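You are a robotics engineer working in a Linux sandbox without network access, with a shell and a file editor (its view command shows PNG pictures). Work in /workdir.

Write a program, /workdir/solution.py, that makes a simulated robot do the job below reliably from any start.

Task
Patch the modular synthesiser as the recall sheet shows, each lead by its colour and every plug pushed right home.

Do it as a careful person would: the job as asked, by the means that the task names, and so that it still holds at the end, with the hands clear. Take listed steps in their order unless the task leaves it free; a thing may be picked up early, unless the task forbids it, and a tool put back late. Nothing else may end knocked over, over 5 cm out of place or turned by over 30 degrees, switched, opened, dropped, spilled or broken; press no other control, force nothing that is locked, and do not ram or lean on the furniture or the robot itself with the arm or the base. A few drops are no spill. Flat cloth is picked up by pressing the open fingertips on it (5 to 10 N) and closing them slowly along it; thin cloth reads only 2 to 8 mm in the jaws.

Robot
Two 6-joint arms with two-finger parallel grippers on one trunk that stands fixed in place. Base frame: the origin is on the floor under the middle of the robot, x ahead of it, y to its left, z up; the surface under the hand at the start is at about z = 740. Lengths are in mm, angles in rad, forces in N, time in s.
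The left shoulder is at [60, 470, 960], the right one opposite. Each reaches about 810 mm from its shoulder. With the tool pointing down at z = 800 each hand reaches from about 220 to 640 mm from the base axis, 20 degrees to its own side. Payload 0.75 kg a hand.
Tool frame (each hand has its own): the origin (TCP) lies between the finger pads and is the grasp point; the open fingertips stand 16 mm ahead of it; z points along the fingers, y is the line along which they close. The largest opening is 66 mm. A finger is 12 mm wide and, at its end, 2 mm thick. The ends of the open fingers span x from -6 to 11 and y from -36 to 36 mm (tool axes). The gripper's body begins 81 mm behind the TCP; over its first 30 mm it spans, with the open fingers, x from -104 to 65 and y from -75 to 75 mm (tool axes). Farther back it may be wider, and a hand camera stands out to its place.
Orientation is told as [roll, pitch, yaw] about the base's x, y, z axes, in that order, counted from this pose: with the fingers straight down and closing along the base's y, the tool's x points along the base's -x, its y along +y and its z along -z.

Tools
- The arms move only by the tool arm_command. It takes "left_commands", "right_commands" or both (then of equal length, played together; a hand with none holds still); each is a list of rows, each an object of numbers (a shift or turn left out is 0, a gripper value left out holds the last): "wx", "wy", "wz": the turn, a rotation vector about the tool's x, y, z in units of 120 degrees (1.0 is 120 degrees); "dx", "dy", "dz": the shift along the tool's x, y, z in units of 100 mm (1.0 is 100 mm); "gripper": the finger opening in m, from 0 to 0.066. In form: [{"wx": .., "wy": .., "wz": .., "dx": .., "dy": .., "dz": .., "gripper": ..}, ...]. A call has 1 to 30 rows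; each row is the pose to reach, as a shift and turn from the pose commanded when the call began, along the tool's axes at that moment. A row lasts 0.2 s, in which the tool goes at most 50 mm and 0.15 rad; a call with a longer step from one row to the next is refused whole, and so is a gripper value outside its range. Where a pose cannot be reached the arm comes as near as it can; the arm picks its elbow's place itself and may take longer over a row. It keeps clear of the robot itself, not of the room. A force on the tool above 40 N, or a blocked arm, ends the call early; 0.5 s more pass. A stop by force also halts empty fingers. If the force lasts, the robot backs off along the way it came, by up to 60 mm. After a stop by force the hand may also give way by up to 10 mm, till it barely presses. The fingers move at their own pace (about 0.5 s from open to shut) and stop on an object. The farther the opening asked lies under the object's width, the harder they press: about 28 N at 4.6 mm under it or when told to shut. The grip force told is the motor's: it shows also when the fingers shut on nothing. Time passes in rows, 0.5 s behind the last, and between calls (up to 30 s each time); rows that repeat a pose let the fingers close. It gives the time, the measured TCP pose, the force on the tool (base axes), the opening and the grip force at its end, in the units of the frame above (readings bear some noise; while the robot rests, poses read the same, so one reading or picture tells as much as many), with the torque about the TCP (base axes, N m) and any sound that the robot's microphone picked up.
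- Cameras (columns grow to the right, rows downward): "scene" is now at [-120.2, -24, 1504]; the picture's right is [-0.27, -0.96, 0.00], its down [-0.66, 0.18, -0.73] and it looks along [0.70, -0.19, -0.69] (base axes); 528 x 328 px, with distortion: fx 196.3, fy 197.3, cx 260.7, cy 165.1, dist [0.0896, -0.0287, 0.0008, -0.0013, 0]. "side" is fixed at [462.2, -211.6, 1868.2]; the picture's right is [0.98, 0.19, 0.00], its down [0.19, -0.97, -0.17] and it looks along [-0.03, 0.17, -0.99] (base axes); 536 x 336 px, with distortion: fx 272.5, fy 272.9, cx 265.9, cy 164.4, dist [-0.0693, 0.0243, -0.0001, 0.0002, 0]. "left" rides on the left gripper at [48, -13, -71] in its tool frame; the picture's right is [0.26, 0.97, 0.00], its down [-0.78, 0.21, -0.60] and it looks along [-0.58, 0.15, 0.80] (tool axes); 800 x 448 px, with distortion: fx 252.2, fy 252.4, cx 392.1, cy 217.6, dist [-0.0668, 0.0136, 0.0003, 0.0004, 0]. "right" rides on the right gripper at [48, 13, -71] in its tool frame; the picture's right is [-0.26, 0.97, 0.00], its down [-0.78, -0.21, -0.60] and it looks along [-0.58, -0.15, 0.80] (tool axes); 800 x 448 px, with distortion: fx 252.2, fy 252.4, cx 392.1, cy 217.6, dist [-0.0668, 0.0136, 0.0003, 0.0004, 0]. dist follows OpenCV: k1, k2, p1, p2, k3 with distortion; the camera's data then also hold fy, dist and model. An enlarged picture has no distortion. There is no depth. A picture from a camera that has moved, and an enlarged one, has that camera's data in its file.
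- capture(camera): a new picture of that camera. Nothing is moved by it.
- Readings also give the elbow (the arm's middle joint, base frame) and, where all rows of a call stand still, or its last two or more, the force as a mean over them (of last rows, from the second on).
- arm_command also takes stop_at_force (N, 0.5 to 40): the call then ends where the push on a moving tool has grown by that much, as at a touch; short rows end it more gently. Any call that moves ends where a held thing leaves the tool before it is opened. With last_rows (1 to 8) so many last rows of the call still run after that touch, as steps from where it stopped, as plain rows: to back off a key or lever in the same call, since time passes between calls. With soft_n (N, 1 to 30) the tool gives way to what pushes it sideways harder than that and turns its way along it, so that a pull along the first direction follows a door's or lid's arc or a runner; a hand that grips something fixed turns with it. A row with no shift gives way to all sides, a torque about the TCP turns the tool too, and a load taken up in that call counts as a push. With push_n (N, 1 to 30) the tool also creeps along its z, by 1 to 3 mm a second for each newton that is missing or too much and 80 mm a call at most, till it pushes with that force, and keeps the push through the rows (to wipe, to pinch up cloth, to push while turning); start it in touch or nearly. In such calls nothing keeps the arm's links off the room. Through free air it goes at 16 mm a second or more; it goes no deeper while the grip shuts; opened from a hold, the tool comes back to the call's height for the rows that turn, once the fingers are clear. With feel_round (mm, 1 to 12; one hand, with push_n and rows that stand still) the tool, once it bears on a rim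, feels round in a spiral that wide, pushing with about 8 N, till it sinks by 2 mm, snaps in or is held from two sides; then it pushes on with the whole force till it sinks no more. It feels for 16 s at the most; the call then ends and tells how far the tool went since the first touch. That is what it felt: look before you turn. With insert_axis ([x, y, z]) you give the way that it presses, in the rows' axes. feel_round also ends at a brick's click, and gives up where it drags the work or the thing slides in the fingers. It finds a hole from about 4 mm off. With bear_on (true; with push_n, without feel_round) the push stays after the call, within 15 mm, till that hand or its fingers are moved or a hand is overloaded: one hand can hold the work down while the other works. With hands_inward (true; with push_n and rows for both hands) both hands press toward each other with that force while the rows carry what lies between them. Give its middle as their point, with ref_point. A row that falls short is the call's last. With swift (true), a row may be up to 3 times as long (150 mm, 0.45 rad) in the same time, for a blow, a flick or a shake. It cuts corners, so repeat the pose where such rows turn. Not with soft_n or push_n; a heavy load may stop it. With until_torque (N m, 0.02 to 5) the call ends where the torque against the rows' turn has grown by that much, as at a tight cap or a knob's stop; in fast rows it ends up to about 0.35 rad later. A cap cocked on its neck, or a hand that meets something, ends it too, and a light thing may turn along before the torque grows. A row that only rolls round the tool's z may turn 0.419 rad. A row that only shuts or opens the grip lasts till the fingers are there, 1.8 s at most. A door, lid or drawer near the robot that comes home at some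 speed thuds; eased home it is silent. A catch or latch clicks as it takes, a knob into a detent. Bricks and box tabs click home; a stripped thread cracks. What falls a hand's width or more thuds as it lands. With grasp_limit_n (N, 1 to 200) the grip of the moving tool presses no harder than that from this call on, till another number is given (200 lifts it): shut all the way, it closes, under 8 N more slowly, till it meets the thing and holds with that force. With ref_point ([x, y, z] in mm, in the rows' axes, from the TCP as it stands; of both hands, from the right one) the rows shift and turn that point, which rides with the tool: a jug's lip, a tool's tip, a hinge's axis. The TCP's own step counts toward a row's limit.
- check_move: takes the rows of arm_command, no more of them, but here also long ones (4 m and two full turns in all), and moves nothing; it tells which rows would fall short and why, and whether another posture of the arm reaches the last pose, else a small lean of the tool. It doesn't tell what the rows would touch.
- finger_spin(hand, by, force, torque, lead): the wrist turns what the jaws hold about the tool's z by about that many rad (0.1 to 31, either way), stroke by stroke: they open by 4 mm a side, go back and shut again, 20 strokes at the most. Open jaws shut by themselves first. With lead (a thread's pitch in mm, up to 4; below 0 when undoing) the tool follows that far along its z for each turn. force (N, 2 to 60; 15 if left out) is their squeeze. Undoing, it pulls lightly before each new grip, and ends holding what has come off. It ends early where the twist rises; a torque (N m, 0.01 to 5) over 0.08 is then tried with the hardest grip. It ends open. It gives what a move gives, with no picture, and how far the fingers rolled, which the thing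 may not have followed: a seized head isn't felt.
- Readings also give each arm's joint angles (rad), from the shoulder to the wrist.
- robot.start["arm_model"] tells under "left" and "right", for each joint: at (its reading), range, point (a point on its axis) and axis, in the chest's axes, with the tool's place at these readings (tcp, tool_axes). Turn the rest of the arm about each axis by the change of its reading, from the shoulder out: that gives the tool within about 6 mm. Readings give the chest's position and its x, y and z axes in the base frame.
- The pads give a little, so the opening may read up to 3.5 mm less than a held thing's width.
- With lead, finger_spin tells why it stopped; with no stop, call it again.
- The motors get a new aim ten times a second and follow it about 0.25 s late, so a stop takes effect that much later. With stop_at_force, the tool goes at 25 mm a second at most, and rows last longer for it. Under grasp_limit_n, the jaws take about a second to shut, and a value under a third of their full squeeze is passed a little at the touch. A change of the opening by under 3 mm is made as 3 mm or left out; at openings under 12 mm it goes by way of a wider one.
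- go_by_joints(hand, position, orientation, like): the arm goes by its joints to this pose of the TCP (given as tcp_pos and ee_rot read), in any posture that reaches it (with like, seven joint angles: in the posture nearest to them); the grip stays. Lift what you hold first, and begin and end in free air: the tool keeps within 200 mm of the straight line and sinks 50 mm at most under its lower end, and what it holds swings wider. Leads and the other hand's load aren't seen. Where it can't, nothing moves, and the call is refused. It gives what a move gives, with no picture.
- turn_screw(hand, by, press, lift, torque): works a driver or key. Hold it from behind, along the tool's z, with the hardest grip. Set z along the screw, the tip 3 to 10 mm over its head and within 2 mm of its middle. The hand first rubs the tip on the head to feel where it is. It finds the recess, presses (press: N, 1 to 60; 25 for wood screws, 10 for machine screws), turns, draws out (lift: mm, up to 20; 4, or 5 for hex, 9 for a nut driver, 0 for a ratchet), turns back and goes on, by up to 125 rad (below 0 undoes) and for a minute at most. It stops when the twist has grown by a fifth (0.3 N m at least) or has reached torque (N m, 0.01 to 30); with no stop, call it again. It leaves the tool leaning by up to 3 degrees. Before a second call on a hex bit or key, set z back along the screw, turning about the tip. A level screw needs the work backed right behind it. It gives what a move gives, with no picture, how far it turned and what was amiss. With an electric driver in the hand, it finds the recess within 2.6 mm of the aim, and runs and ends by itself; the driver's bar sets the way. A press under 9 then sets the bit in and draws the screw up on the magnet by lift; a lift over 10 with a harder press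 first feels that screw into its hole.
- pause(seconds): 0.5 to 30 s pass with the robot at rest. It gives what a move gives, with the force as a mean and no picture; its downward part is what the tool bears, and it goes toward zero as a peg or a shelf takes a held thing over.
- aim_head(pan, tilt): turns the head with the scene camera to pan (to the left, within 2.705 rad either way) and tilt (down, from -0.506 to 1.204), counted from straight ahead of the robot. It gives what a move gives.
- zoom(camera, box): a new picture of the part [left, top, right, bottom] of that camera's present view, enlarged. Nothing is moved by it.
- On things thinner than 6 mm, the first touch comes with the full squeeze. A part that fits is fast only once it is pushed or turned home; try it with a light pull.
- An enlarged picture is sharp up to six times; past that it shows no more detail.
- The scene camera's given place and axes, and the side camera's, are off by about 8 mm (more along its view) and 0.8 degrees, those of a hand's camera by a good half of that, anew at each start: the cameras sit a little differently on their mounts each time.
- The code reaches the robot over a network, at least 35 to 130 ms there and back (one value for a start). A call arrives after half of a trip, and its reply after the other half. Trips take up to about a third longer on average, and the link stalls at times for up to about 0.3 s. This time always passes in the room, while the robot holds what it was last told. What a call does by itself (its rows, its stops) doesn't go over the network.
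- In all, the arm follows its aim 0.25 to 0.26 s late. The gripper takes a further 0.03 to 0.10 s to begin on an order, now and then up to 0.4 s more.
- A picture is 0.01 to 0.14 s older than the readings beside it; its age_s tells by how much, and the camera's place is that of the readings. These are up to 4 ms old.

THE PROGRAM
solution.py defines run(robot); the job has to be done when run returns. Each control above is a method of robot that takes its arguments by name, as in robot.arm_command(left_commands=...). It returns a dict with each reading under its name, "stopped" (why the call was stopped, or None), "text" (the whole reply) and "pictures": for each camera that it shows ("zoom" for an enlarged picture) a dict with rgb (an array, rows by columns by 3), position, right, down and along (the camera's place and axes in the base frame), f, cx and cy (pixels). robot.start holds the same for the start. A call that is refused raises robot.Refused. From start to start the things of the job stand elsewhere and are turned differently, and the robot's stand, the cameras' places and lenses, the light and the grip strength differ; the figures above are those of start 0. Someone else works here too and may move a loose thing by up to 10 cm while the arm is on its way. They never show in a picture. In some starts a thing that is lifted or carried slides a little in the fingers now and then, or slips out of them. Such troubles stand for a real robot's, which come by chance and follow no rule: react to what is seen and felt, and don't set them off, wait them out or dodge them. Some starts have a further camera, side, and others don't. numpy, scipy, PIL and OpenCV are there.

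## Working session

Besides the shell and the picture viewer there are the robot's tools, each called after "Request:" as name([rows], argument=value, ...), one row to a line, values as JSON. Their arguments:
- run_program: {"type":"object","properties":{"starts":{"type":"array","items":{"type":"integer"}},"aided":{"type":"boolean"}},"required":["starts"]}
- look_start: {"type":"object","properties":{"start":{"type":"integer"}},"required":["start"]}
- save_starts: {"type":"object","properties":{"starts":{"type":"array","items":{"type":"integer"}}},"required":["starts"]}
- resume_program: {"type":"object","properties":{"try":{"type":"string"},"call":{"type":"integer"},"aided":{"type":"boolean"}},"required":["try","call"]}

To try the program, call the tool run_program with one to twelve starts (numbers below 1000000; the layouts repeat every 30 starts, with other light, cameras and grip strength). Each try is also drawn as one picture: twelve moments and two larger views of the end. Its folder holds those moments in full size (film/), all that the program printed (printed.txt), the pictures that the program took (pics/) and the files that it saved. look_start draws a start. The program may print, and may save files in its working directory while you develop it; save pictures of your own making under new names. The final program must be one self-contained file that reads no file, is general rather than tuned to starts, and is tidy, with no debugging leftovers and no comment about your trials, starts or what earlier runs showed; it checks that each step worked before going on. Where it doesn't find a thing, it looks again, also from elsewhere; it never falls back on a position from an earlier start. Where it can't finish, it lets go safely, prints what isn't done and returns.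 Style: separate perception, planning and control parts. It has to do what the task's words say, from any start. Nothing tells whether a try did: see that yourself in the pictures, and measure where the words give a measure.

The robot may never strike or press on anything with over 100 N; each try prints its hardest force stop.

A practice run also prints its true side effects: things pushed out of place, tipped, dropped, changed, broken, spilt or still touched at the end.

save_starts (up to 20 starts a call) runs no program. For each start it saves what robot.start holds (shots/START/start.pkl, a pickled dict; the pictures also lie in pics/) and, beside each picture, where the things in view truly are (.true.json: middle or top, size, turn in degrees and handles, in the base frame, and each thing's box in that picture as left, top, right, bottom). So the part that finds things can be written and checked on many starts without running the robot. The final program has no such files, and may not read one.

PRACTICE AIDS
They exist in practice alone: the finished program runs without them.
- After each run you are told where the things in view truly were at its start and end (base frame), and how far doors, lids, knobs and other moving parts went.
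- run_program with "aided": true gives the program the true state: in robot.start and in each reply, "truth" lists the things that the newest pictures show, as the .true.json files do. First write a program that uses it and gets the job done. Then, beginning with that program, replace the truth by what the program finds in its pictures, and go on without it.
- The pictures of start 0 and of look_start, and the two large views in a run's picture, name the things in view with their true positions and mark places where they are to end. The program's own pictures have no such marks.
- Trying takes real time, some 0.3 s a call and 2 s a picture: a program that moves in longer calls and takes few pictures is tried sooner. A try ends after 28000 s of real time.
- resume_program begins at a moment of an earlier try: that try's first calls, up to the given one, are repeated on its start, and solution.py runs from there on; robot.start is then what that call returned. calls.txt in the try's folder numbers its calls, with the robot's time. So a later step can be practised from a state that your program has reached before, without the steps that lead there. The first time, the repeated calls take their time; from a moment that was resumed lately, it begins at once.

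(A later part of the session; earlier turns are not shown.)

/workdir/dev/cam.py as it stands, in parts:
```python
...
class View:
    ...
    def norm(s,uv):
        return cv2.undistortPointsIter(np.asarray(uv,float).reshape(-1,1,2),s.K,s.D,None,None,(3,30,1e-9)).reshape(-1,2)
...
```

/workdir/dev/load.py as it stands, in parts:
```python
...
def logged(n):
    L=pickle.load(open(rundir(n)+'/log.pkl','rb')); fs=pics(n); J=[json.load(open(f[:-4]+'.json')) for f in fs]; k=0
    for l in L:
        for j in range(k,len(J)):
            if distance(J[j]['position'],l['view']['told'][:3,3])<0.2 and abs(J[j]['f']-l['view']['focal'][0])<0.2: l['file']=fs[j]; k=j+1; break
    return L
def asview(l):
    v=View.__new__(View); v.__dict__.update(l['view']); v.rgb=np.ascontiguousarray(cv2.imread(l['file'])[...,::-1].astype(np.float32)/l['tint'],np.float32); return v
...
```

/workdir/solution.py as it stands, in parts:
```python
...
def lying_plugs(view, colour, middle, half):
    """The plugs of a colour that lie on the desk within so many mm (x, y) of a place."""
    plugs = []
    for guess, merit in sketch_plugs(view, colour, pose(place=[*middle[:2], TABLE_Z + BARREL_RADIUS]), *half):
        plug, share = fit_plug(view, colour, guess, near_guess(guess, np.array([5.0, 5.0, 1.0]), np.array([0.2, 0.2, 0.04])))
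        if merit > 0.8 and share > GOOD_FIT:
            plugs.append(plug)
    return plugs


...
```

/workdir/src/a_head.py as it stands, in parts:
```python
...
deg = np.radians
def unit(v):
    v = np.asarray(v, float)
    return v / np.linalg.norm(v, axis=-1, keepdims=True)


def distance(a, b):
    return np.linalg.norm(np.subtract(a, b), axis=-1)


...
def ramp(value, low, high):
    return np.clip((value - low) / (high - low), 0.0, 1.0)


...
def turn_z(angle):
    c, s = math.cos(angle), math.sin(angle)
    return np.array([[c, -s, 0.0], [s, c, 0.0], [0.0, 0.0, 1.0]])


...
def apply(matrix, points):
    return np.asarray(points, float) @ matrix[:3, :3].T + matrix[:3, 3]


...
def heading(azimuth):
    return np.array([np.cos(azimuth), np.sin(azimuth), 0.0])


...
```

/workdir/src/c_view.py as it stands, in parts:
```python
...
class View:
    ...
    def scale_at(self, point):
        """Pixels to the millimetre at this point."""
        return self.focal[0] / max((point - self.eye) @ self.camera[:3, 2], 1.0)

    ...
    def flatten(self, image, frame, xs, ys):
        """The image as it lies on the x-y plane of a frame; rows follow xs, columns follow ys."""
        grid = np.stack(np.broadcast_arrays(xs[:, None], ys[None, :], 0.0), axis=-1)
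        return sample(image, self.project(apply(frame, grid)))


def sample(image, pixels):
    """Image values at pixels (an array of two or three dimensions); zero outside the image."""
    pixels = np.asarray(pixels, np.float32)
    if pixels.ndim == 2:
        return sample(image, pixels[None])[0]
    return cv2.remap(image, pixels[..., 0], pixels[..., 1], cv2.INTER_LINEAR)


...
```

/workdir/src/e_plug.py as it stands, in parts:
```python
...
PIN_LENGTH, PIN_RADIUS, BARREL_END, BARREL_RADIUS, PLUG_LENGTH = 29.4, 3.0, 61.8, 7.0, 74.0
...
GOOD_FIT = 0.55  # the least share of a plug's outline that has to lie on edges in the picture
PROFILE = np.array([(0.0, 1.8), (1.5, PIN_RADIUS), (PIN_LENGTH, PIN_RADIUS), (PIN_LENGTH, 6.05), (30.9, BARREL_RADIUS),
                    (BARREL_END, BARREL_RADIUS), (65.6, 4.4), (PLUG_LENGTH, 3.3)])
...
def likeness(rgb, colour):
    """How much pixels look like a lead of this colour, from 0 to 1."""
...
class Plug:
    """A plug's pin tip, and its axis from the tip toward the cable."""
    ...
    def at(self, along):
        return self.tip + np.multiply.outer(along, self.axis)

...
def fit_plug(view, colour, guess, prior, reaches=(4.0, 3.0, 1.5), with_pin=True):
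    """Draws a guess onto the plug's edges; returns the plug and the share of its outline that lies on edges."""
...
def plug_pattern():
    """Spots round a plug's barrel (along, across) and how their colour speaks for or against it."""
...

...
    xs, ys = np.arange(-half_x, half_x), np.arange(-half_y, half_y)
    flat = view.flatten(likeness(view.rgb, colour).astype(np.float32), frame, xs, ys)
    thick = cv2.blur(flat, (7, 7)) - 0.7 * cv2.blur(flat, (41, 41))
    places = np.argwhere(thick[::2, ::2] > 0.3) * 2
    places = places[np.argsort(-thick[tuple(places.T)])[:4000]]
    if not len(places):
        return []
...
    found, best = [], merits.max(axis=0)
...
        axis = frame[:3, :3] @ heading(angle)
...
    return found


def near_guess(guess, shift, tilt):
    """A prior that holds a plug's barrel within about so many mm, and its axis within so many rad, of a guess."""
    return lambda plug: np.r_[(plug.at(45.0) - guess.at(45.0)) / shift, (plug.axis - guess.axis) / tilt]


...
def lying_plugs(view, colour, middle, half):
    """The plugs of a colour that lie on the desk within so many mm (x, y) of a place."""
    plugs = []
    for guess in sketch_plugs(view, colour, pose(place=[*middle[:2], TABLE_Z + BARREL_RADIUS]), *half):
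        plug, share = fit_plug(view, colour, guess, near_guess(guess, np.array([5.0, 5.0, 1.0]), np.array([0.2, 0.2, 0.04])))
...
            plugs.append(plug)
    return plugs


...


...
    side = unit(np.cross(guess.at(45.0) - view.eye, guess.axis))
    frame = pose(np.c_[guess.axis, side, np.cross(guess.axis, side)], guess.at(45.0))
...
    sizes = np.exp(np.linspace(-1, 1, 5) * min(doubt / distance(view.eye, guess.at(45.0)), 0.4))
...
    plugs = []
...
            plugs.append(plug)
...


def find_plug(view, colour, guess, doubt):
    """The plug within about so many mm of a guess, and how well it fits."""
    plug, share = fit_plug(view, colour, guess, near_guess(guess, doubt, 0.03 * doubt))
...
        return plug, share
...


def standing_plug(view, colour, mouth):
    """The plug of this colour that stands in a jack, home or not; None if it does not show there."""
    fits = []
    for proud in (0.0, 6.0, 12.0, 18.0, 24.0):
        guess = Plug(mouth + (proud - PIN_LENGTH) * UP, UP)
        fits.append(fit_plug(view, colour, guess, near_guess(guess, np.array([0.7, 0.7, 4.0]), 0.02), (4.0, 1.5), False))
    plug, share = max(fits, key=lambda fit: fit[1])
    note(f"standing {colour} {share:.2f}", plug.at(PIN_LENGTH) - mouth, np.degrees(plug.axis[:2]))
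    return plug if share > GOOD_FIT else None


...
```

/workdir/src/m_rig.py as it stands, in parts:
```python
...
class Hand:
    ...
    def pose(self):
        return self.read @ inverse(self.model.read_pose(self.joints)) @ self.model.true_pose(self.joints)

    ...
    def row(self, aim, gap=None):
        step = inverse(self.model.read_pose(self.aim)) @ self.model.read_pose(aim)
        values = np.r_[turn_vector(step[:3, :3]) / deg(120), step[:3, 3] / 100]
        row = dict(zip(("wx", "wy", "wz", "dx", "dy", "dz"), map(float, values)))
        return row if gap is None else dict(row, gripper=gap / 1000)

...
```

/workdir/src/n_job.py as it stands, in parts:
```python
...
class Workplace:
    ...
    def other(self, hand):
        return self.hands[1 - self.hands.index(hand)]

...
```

```bash
cd /workdir; python3 - <<'E'
from dev.ed import *
f='src/e_plug.py'
cut(f,'def find_plug','def standing_plug','''def outline_kernels():
    """Weights over a plug's picture (1 mm cells) for edges along it, for edges across it, and for its colour."""
    along, across = np.mgrid[-3:88, -9:10].astype(float)
    radius = np.interp(along, *PROFILE.T, left=-9.0, right=2.6)
    side, barrel = np.exp(-(np.abs(across) - radius) ** 2), (along > 33) & (along < 62) & (np.abs(across) < 5)
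    ends = np.exp(-(along - PIN_LENGTH) ** 2) * (np.abs(across) < 7) + np.exp(-along ** 2) * (np.abs(across) < 3)
    return side / side.sum(), 0.4 * ends / ends.sum() - 0.5 * barrel / barrel.sum(), 0.6 * barrel / barrel.sum()


def outlined_plugs(view, colour, guess, doubt):
    """Rough plugs round a guess, found by their edges; the likeliest first."""
    side = unit(np.cross(guess.at(45.0) - view.eye, guess.axis))
    frame = pose(np.c_[guess.axis, side, np.cross(guess.axis, side)], guess.at(45.0))
    image = cv2.GaussianBlur(view.rgb, (0, 0), max(0.4 * view.scale_at(guess.at(45.0)), 0.5))
    images = np.sqrt(image + 4.0), likeness(image, colour).astype(np.float32)
    sizes = np.exp(np.linspace(-1, 1, 5) * min(doubt / distance(view.eye, guess.at(45.0)), 0.4))
    reach, kernels, found = round(1.6 * doubt + 6), outline_kernels(), []
    xs, ys = np.arange(-48.0 - reach, 43.0 + reach), np.arange(-9.0 - reach, 10.0 + reach)
    for angle, size in itertools.product(deg(np.linspace(-1, 1, 11) * (12.0 + doubt / 2)), sizes):
        turned = frame @ pose(turn_z(angle))
        flat, like = (view.flatten(image, turned, size * xs, size * ys) for image in images)
        layers = [ramp(np.linalg.norm(np.gradient(flat, axis=axis), axis=2), 0.1, 0.6) for axis in (1, 0)] + [like]
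        merits = sum(cv2.matchTemplate(layer.astype(np.float32), kernel.astype(np.float32), cv2.TM_CCORR)
                     for layer, kernel in zip(layers, kernels))
        spot = np.subtract(np.unravel_index(np.argmax(merits), merits.shape), reach)
        barrel = view.eye + (apply(turned, [*size * spot, 0.0]) - view.eye) / size
        found.append((merits.max(), Plug(barrel - 45.0 * turned[:3, 0], turned[:3, 0])))
    plugs = []
    for _, plug in sorted(found, key=lambda item: -item[0]):
        if all(distance(plug.at(45.0), other.at(45.0)) > 8.0 for other in plugs):
            plugs.append(plug)
    return plugs[:4]


def find_plug(view, colour, guess, doubt):
    """The plug within about so many mm of a guess, and how well it fits."""
    plug, share = fit_plug(view, colour, guess, near_guess(guess, doubt, 0.03 * doubt))
    if share > 0.8 or (share > GOOD_FIT and doubt < 5.0):
        return plug, share
    fits = [fit_plug(view, colour, rough, near_guess(rough, doubt, 0.4), (5.0, 4.0, 3.0, 1.5))
            for rough in outlined_plugs(view, colour, guess, doubt)]
    return max([(plug, share + 0.03)] + fits, key=lambda fit: fit[1])


''')
cut(f,'def sketch_plugs','def near_guess','''def sketch_plugs(view, colour, frame, half_x, half_y):
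    """Rough plugs that lie on the x-y plane of a frame, found by their colour; the likeliest first."""
    xs, ys = np.arange(-half_x, half_x), np.arange(-half_y, half_y)
    flat = view.flatten(likeness(view.rgb, colour).astype(np.float32), frame, xs, ys)
    thick = cv2.blur(flat, (7, 7)) - 0.7 * cv2.blur(flat, (41, 41))
    places = np.argwhere(thick[::2, ::2] > 0.3) * 2
    places = places[np.argsort(-thick[tuple(places.T)])[:4000]]
    if not len(places):
        return []
    flat, (spots, weights), angles = cv2.GaussianBlur(flat, (0, 0), 1.0), plug_pattern(), deg(np.arange(0, 360, 7.5))
    merits = np.array([sample(flat, (places[:, None] + spots @ turn_z(-angle)[:2, :2])[..., ::-1]) @ weights for angle in angles])
    found, best = [], merits.max(axis=0)
    while best.max() > 0.8 and len(found) < 4:
        place, angle = places[np.argmax(best)], angles[np.argmax(merits[:, np.argmax(best)])]
        axis = frame[:3, :3] @ heading(angle)
        found.append(Plug(apply(frame, [*(place + [xs[0], ys[0]]), 0.0]) - 45.0 * axis, axis))
        best[(np.abs((places - place) @ turn_z(angle)[:2, :2]) < [35.0, 11.0]).all(axis=1)] = 0.0
    return found


''')
sub(f,"for guess, merit in sketch_plugs","for guess in sketch_plugs")
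sub(f,"if merit > 0.8 and share > GOOD_FIT:","if share > GOOD_FIT:")
E
cat > tmp/still.py <<'E'
exec(open('/workdir/dev/load.py').read())
for r in sys.argv[1:]:
    L=logged(r); row=[]
    for i,l in enumerate(L):
        if l['tag']=='see_still' and l['doubt']>40:
            v=asview(l); t=time.time(); p,s=find_plug(v,l['colour'],Plug(*l['guess']),l['doubt'])
            if l['share']<0.6 or s<0.8 or distance(p.at(45.),Plug(*l['plug']).at(45.))>4: row.append(f"{i}{l['colour'][0]} {l['share']:.2f}>{s:.2f} {(p.at(45.)-Plug(*l['guess']).at(45.)).round()} d{distance(p.at(45.),Plug(*l['plug']).at(45.)):.0f}")
    print(r,f'{time.time()-t:.1f}s',' | '.join(row))
E
python3 tmp/still.py 28.31 28.32 28.33 28.35 26.33 26.35
```

```text
28.31 0.8s 116w 0.41>0.89 [ -5. -19.  -4.] d15 | 117w 0.23>0.83 [-31.  16.  -4.] d88 | 118w 0.46>0.97 [-15.  13.  -6.] d37 | 123w 0.30>0.79 [-22.   0.  -1.] d68 | 124w 0.29>0.78 [-15.  -7.  -3.] d71 | 125w 0.30>0.67 [-23.  13. -10.] d77 | 130w 0.54>0.88 [-22.  10.  -5.] d67 | 131w 0.45>0.87 [-18.   7.  -6.] d16 | 132w 0.30>0.88 [-19.   8.  -6.] d50 | 137w 0.41>0.91 [-8. 18. -6.] d18 | 138w 0.49>0.95 [-8. 18. -5.] d31 | 139w 0.44>0.95 [-8. 17. -5.] d34 | 144w 0.45>0.91 [-16.  15.  -8.] d12 | 145w 0.51>0.89 [-16.  15.  -8.] d13 | 146w 0.41>0.91 [-16.  16.  -8.] d35 | 151w 0.26>0.72 [-22.  35. -19.] d19 | 152w 0.15>0.89 [-17.  -4.  -3.] d31 | 153w 0.28>0.78 [-21.  31. -18.] d52 | 158w 0.45>0.86 [-9. 15. -0.] d18 | 159w 0.50>0.95 [-9. 16. -1.] d17 | 160w 0.47>0.93 [-9. 16. -1.] d23 | 165w 0.17>0.85 [-20.   8.  -7.] d20 | 166w 0.20>0.86 [-19.  10.  -6.] d36 | 167w 0.27>0.91 [-19.   9.  -6.] d105 | 172w 0.16>0.84 [-18.  -1.  -2.] d102 | 173w 0.20>0.91 [-19.   9.  -7.] d123 | 174w 0.27>0.84 [-19.   8.  -7.] d43 | 179w 0.23>0.94 [-18. -13.  -6.] d24 | 180w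 0.24>0.93 [-18. -13.  -5.] d20 | 181w 0.24>0.94 [-18. -13.  -6.] d30 | 186w 0.26>0.90 [-18.  10.  -7.] d27 | 187w 0.12>0.89 [-21.  10.  -7.] d40 | 188w 0.23>0.90 [-16.  10.  -8.] d28 | 193w 0.23>0.90 [-18.  10.  -8.] d32 | 194w 0.13>0.90 [-19.   8.  -7.] d18 | 195w 0.20>0.93 [-20.  10.  -7.] d21
28.32 0.8s 59w 0.23>0.84 [ 23. -19.  22.] d54 | 60w 0.23>0.90 [ 23. -20.  22.] d37 | 61w 0.28>0.83 [ 23. -19.  22.] d92 | 66w 0.45>0.94 [ 21. -16.  22.] d89 | 73w 0.12>0.91 [ 31. -11.  18.] d35 | 74w 0.25>0.92 [ 31. -10.  18.] d67 | 75w 0.13>0.93 [ 31. -10.  18.] d45 | 80w 0.26>0.71 [ 26. -19.  21.] d72 | 81w 0.26>0.74 [ 26. -19.  21.] d47 | 82w 0.25>0.74 [ 26. -19.  21.] d45 | 87w 0.25>0.89 [ 37. -18.  23.] d108 | 88w 0.25>0.68 [ 12. -19.  22.] d84 | 89w 0.23>0.84 [ 30. -20.  22.] d101
28.33 0.8s 
28.35 0.0s 104w 0.52>0.91 [-19.   7.  -6.] d46 | 105w 0.49>0.92 [-19.  10.  -6.] d50 | 106w 0.52>0.56 [-27.  30. -24.] d5 | 111w 0.50>0.90 [-11. -10.  -6.] d49 | 112w 0.49>0.90 [-11. -11.  -6.] d49 | 113w 0.48>0.92 [-11. -11.  -6.] d41
26.33 0.8s 
26.35 0.8s 
```

```bash
cd /workdir && ls && wc -l src/*.py && cat dev/mk.sh && cat src/a_head.py src/b_arm.py src/k_room.py
```

```text
__pycache__
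dev
pics
runs
shots
solution.py
src
start0
tmp
   120 src/a_head.py
    85 src/b_arm.py
    93 src/c_view.py
   175 src/d_panel.py
   301 src/e_plug.py
    59 src/f_sheet.py
   162 src/k_room.py
   219 src/l_plan.py
   177 src/m_rig.py
   171 src/n_job.py
   387 src/o_hands.py
   130 src/p_job.py
  2079 total
#!/bin/bash
cd /workdir; cat src/*.py dev/dbg.py ${1:+dev/$1.py} > solution.py; python3 -m py_compile solution.py && wc -l solution.py
"""Patch the modular synthesiser as its recall sheet shows."""
import collections
import contextlib
import functools
import itertools
import math
import time
from dataclasses import dataclass, field

import cv2
import numpy as np
from scipy import ndimage
from scipy.optimize import least_squares
from scipy.spatial.distance import cdist
from scipy.spatial.transform import Rotation

# --------------------------------------------------------------------------------------------------
# Geometry (mm, rad; a pose is a 4 x 4 matrix)
# --------------------------------------------------------------------------------------------------

UP = np.array([0.0, 0.0, 1.0])
FINGERS_DOWN = np.diag([-1.0, 1.0, -1.0])
deg = np.radians


def unit(v):
    v = np.asarray(v, float)
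    return v / np.linalg.norm(v, axis=-1, keepdims=True)


def distance(a, b):
    return np.linalg.norm(np.subtract(a, b), axis=-1)


def angle_between(a, b):
    return np.arccos(np.clip(unit(a) @ unit(b), -1.0, 1.0))


def ramp(value, low, high):
    return np.clip((value - low) / (high - low), 0.0, 1.0)


def wrap(angle):
    return (angle + np.pi) % (2 * np.pi) - np.pi


def turn(vector):
    return cv2.Rodrigues(np.asarray(vector, float))[0]


def turn_vector(matrix):
    return Rotation.from_matrix(matrix).as_rotvec()


def turn_y(angle):
    c, s = math.cos(angle), math.sin(angle)
    return np.array([[c, 0.0, s], [0.0, 1.0, 0.0], [-s, 0.0, c]])


def turn_z(angle):
    c, s = math.cos(angle), math.sin(angle)
    return np.array([[c, -s, 0.0], [s, c, 0.0], [0.0, 0.0, 1.0]])


def turn_onto(a, b):
    """The smallest rotation that takes direction a to direction b."""
    axis = np.cross(unit(a), unit(b))
    return turn(axis / max(np.linalg.norm(axis), 1e-9) * angle_between(a, b))


def basis(axis):
    """Some right-handed axes whose third one is this."""
    x, y, z = axis
    side = np.array([-y, x, 0.0] if abs(z) < 0.9 else [0.0, -z, y])
    a, b, c = side = side / math.hypot(*side)
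    return np.array([side, [y * c - z * b, z * a - x * c, x * b - y * a], axis]).T


def pose(axes=np.eye(3), place=(0.0, 0.0, 0.0)):
    matrix = np.eye(4)
    matrix[:3, :3], matrix[:3, 3] = axes, place
    return matrix


def inverse(matrix):
    return pose(matrix[:3, :3].T, -matrix[:3, :3].T @ matrix[:3, 3])


def apply(matrix, points):
    return np.asarray(points, float) @ matrix[:3, :3].T + matrix[:3, 3]


def shifted(matrix, shift):
    return pose(matrix[:3, :3], matrix[:3, 3] + shift)


def nudge(six):
    return pose(turn(six[:3]), six[3:])


def blend(a, b, share):
    between = turn_vector(a[:3, :3].T @ b[:3, :3])
    return pose(a[:3, :3] @ turn(between * share), a[:3, 3] + (b[:3, 3] - a[:3, 3]) * share)


def gap_between(a, b):
    """Distance and angle between two poses."""
    cosine = (np.trace(a[:3, :3].T @ b[:3, :3]) - 1) / 2
    return distance(a[:3, 3], b[:3, 3]), np.arccos(np.clip(cosine, -1.0, 1.0))


def heading(azimuth):
    return np.array([np.cos(azimuth), np.sin(azimuth), 0.0])


def tool_axes(azimuth, tilt, roll):
    """Axes of a tool that leans from straight down toward an azimuth, and is rolled about its fingers."""
    return turn_z(azimuth) @ turn_y(-tilt) @ FINGERS_DOWN @ turn_z(roll)


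# --------------------------------------------------------------------------------------------------
# Arm model
# --------------------------------------------------------------------------------------------------

SIDES = ("left", "right")
UPPER_ARM, UPPER_ARM_BEND = np.hypot(300.0, 60.0), np.arctan2(60.0, 300.0)
FOREARM, WRIST_TO_TCP = 300.0, 199.7


class ArmModel:
    """Kinematics of one arm: as its motors read it, and as it truly stands once calibrated."""

    # joint offsets, turn and shift of the shoulder, turn and shift of the camera on its mount
    ERROR_SPREAD = np.r_[deg([1.5, 1.0, 1.0, 4.0, 3.0, 2.0]), deg([0.7, 0.7, 0.1]), [2.0] * 3,
                         deg([0.6] * 3), [3.0] * 3]

    def __init__(self, side, start):
        told = start["arm_model"][side]
        self.side = side
        self.sign = -1 if side == "left" else 1
        self.shoulder = np.add(start["chest position"], told["point"][1])
        self.low, self.high = np.delete(np.array(told["range"]), 2, axis=0).T
        along = unit([-0.5792, -0.1552 * self.sign, 0.8003])
        right = unit([-0.2588 * self.sign, 0.9659, 0.0])
        self.told_mount = pose(np.c_[right, np.cross(along, right), along], [48.0, 12.7 * self.sign, -70.8])
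        self.set_errors(np.zeros(len(self.ERROR_SPREAD)))

    def set_errors(self, errors):
        self.errors = errors
        self.offsets = errors[:6]
        self.base = pose(place=self.shoulder) @ nudge(errors[6:12]) @ pose(place=-self.shoulder)
        self.mount = nudge(errors[12:18]) @ self.told_mount

    def chain(self, joints):
        """Elbow, wrist and tool pose of an ideal arm."""
        waist = turn_z(self.sign * joints[0])
        elbow = self.shoulder + (waist @ turn_y(joints[1] + UPPER_ARM_BEND))[:, 2] * UPPER_ARM
        forearm = waist @ turn_y(joints[1] + joints[2])
        wrist = elbow + forearm[:, 2] * FOREARM
        axes = forearm @ turn_z(self.sign * joints[3]) @ turn_y(joints[4]) @ turn_z(self.sign * joints[5])
        return elbow, wrist, pose(axes, wrist + axes[:, 2] * WRIST_TO_TCP)

    def read_pose(self, joints):
        return self.chain(joints)[2]

    def true_pose(self, joints):
        return self.base @ self.chain(joints + self.offsets)[2]

    def true_camera(self, told_camera, joints):
        told = self.read_pose(joints) @ self.told_mount
        return told_camera @ inverse(told) @ self.true_pose(joints) @ self.mount

    def posture(self, tool, margin=0.08):
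        """The joint readings that truly put the tool at this pose, or None if they lie too near a limit."""
        tool = inverse(self.base) @ tool
        x, y, z = tool[:3, 3] - tool[:3, 2] * WRIST_TO_TCP - self.shoulder
        span = math.hypot(x, y, z)
        if not 60.0 < span < UPPER_ARM + FOREARM - 1.0:
            return None
        waist, slope = math.atan2(y, x), math.atan2(math.hypot(x, y), z)
        lift = slope - math.acos((UPPER_ARM ** 2 + span ** 2 - FOREARM ** 2) / (2 * UPPER_ARM * span)) - UPPER_ARM_BEND
        fore = slope + math.acos((FOREARM ** 2 + span ** 2 - UPPER_ARM ** 2) / (2 * FOREARM * span))
        rest = (turn_z(waist) @ turn_y(fore)).T @ tool[:3, :3]
        joints = np.array([self.sign * waist, lift, fore - lift, self.sign * math.atan2(rest[1, 2], rest[0, 2]),
                           math.acos(min(max(rest[2, 2], -1.0), 1.0)),
                           self.sign * math.atan2(rest[2, 1], -rest[2, 0])]) - self.offsets
        return joints if self.margin(joints) > margin else None

    def margin(self, joints):
        """How far the posture is from the joints' stops, a stretched elbow, a straight wrist and an upturned hand."""
        return min((joints - self.low).min(), (self.high - joints).min(), joints[2] - UPPER_ARM_BEND - 0.2,
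                   joints[4] - 0.12, joints[4] + self.offsets[4] - 0.12, np.pi - abs(joints[3] + joints[5]))

    def line(self, joints, target, margin=0.02):
        """The postures along a straight line to a true pose, or None if the arm can't follow it."""
        here, path = self.true_pose(joints), [joints]
        shift, angle = gap_between(here, target)
        count = int(max(shift / 12.0, angle / 0.08)) + 1
        for step in range(count):
            path.append(self.posture(blend(here, target, (step + 1) / count), margin))
            if path[-1] is None or np.abs(path[-1] - path[-2]).max() > 0.5:
                return None
        return path[1:]


# --------------------------------------------------------------------------------------------------
# Planning: what the arms must keep clear of (a body is a set of balls: x, y, z, radius)
# --------------------------------------------------------------------------------------------------

FINGER_BALLS = np.array([(3.0, 1.0, 12.5, 3.0), (4.5, 2.5, 3.0, 4.0), (7.0, 5.0, -9.0, 6.0), (11.0, 8.0, -24.0, 9.0),
                         (16.0, 12.0, -42.0, 12.0), (16.0, 14.0, -62.0, 14.0)])
BODY_BALLS = np.array([(x, y, -96.0, 16.0) for x in (-12.0, 12.0) for y in (-60.0, -30.0, 0.0, 30.0, 60.0)]
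                      + [(-82.0, y, -120.0, 28.0) for y in (-8.0, 8.0)]
                      + [(-45.0, 0.0, -122.0, 20.0), (0.0, 0.0, -130.0, 36.0), (0.0, 0.0, -170.0, 36.0)])
FINGER_END, FINGERS = 8, 24  # so many of a hand's first balls make up the ends of its fingers, and the whole fingers
NO_BALLS = np.zeros((0, 4))
FAR = 5000.0
CABLE_GIVE = 10.0  # a cable may be brushed so far aside


@functools.lru_cache(maxsize=None)
def hand_balls(sign, gap):
    """The gripper in its tool frame, fingertips first."""
    fingers = [ball * [x, y, 1, 1] + [0, y * gap / 2, 0, 0] for ball in FINGER_BALLS for x in (-1, 1) for y in (-1, 1)]
    return np.vstack([fingers, BODY_BALLS, [(52.0, 13.0 * sign, -88.0, 18.0)]])


def moved_balls(matrix, balls):
    return np.c_[apply(matrix, balls[:, :3]), balls[:, 3]]


def rod(start, end, radius, count):
    return np.c_[np.linspace(start, end, count), np.full(count, radius)]


def plug_balls(plug, first=3.0, last=PLUG_LENGTH):
    along = np.arange(first, last, 7.0)
    return np.c_[plug.at(along), np.interp(along, *PROFILE.T)]


def cable_balls(first, second):
    """Roughly how the cable arches between two plugs."""
    share = np.linspace(0.0, 1.0, 24)[:, None]
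    blends = np.c_[(1 - share) ** 3, 3 * share * (1 - share) ** 2, 3 * share ** 2 * (1 - share), share ** 3]
    for reach in np.arange(40.0, 240.0, 20.0):
        curve = blends @ np.r_[first.at(PLUG_LENGTH + np.array([0, reach])), second.at(PLUG_LENGTH + np.array([reach, 0]))]
        if distance(curve[1:], curve[:-1]).sum() > CABLE_LENGTH - 15.0:
            break
    return np.c_[curve, np.full(len(curve), 3.0)]


def dangling_balls(held):
    """How a lead's cable and other plug hang from a held plug."""
    out, lengths = heading(math.atan2(held.axis[1], held.axis[0])), np.linspace(0.0, CABLE_LENGTH + PLUG_LENGTH, 30)
    slopes = 4 * np.arctan(math.tan(angle_between(held.axis, -UP) / 4) * np.exp(-(lengths[1:] - lengths[1] / 2) / CABLE_BEND))
    curve = held.at(PLUG_LENGTH) + np.cumsum(np.outer(np.sin(slopes), out) - np.outer(np.cos(slopes), UP), axis=0) * lengths[1]
    return np.c_[curve, np.full(len(curve), 3.0)]


def hanging_plug(held):
    return Plug(dangling_balls(held)[-1, :3], UP)


def arm_balls(model, joints, gap, load=NO_BALLS):
    """An arm from its fingertips to its elbow, with what it holds (given in the tool frame)."""
    elbow, wrist, tool = model.chain(joints + model.offsets)
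    hand = moved_balls(tool, np.vstack([hand_balls(model.sign, round(gap)), load]))
    return moved_balls(model.base, np.vstack([hand, rod(wrist, elbow, 38.0, 7)]))


def apart(balls, others):
    """The least gap between two bodies."""
    return (cdist(balls[:, :3], others[:, :3]) - balls[:, 3:] - others[:, 3]).min() if len(others) else np.inf


class Block:
    def __init__(self, low, high, frame=np.eye(4)):
        self.middle, self.half = np.add(low, high) / 2, np.subtract(high, low) / 2
        self.into = inverse(frame)

    def gap(self, balls):
        beyond = np.abs(apply(self.into, balls[:, :3]) - self.middle) - self.half
        return (np.linalg.norm(np.maximum(beyond, 0), axis=1) + np.minimum(beyond.max(axis=1), 0) - balls[:, 3]).min()


class Room:
    """The furniture, and what is known so far of the things on the desk."""

    def __init__(self):
        self.panel = self.sheet = None
        self.seated, self.plugs, self.cables = {}, NO_BALLS, NO_BALLS
        self.blocks = {"stand": Block((-FAR, -FAR, 0), (200, FAR, 835)),
                       "wall": Block((-FAR, -FAR, 0), (FAR, -690, FAR)),
                       "partition": Block((900, -FAR, 0), (FAR, FAR, FAR)),
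                       "synthesiser": Block((0, -400, 0), (FAR, 400, 830)),
                       "sheet": Block((540, -400, 0), (FAR, 400, 1000))}

    def set_panel(self, panel):
        self.panel = panel
        self.blocks["synthesiser"] = Block((-70, -181, -FAR), (108, 181, 0), panel)
        self.blocks["knobs"] = Block((72, -155, -FAR), (98, 155, 22), panel)
        self.set_seated(None, None)

    def set_sheet(self, sheet):
        """The sheet's face, and the prop behind it."""
        height, width = SHEET_HALF_SIZE
        self.sheet = sheet
        self.blocks["sheet"] = Block((-height, -width, -200.0), (height, width, 2.0), sheet)

    def jack(self, number):
        return apply(self.panel, JACKS[number])

    def plug_in(self, jack):
        return Plug(self.jack(jack) - PIN_LENGTH * UP, UP)

    def seated_balls(self, jacks):
        """The plugs in these jacks, with the stiff start of their cables."""
        return np.vstack([NO_BALLS] + [plug_balls(self.plug_in(jack), 36.0, 100.0) for jack in jacks])

    def jacks_of(self, colour):
        return [jack for jack in self.seated if self.seated[jack] == colour]

    def set_seated(self, jack, colour):
        """Notes which lead sits in a jack; None for an empty one."""
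        self.seated = {number: lead for number, lead in {**self.seated, jack: colour}.items() if lead}
        self.plugs = self.seated_balls(self.seated)
        self.cables = np.vstack([NO_BALLS] + [cable_balls(*map(self.plug_in, self.jacks_of(lead)))
                                              for lead in COLOURS if len(self.jacks_of(lead)) == 2])

    def clearance(self, balls, skip=()):
        gaps = [block.gap(balls) for name, block in self.blocks.items() if name not in skip]
        if "desk" not in skip:
            gaps.append((balls[:, 2] - balls[:, 3]).min() - TABLE_Z)
        if "plugs" not in skip:
            gaps += [apart(balls, self.plugs), max(apart(balls, self.cables), -5.0) + CABLE_GIVE]
        return min(gaps)


def find_route(start, goal, clearance, valid, rng, wanted=30.0, tries=200):
    """Postures from start to goal (joint vectors of one or both arms) that keep clear, or None."""
    def spread(corners):
        legs = [np.linspace(a, b, int(np.abs(b - a).max() / 0.05) + 2)[1:] for a, b in zip(corners, corners[1:])]
        return np.vstack(legs)

    def rate(vias):
        path = spread([start, *vias, goal])
        gaps = np.array([clearance(joints) for joints in path])
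        due = np.minimum(np.minimum(ends[0] + 150 * distance(path, start), ends[1] + 150 * distance(path, goal)), wanted)
        lack = np.maximum(due - gaps, 0.0)
        unsafe = np.any(gaps < np.minimum(ends[0] - 2.0 + 20 * distance(path, start), 4.0))
        return distance(path[1:], path[:-1]).sum() + np.sum((lack / 15.0) ** 2) + 5.0 * unsafe, lack.max(), unsafe, path

    ends = clearance(start), clearance(goal)
    if ends[1] < 4.0:
        return None
    vias = np.linspace(start, goal, 4)[1:3]
    best = rate(vias)
    for _ in range(tries):
        if best[1] < 0.3 * wanted and not best[2]:
            break
        shifts = rng.normal(size=(1, len(start))) * rng.choice([0.08, 0.2, 0.45]) * (rng.random(len(start)) < 0.5)
        other = vias + shifts * [[[1], [0]], [[0], [1]], [[1], [1]]][rng.integers(3)]
        if all(map(valid, other)) and (rating := rate(other))[0] < best[0]:
            vias, best = other, rating
    return None if best[2] else best[3]
```

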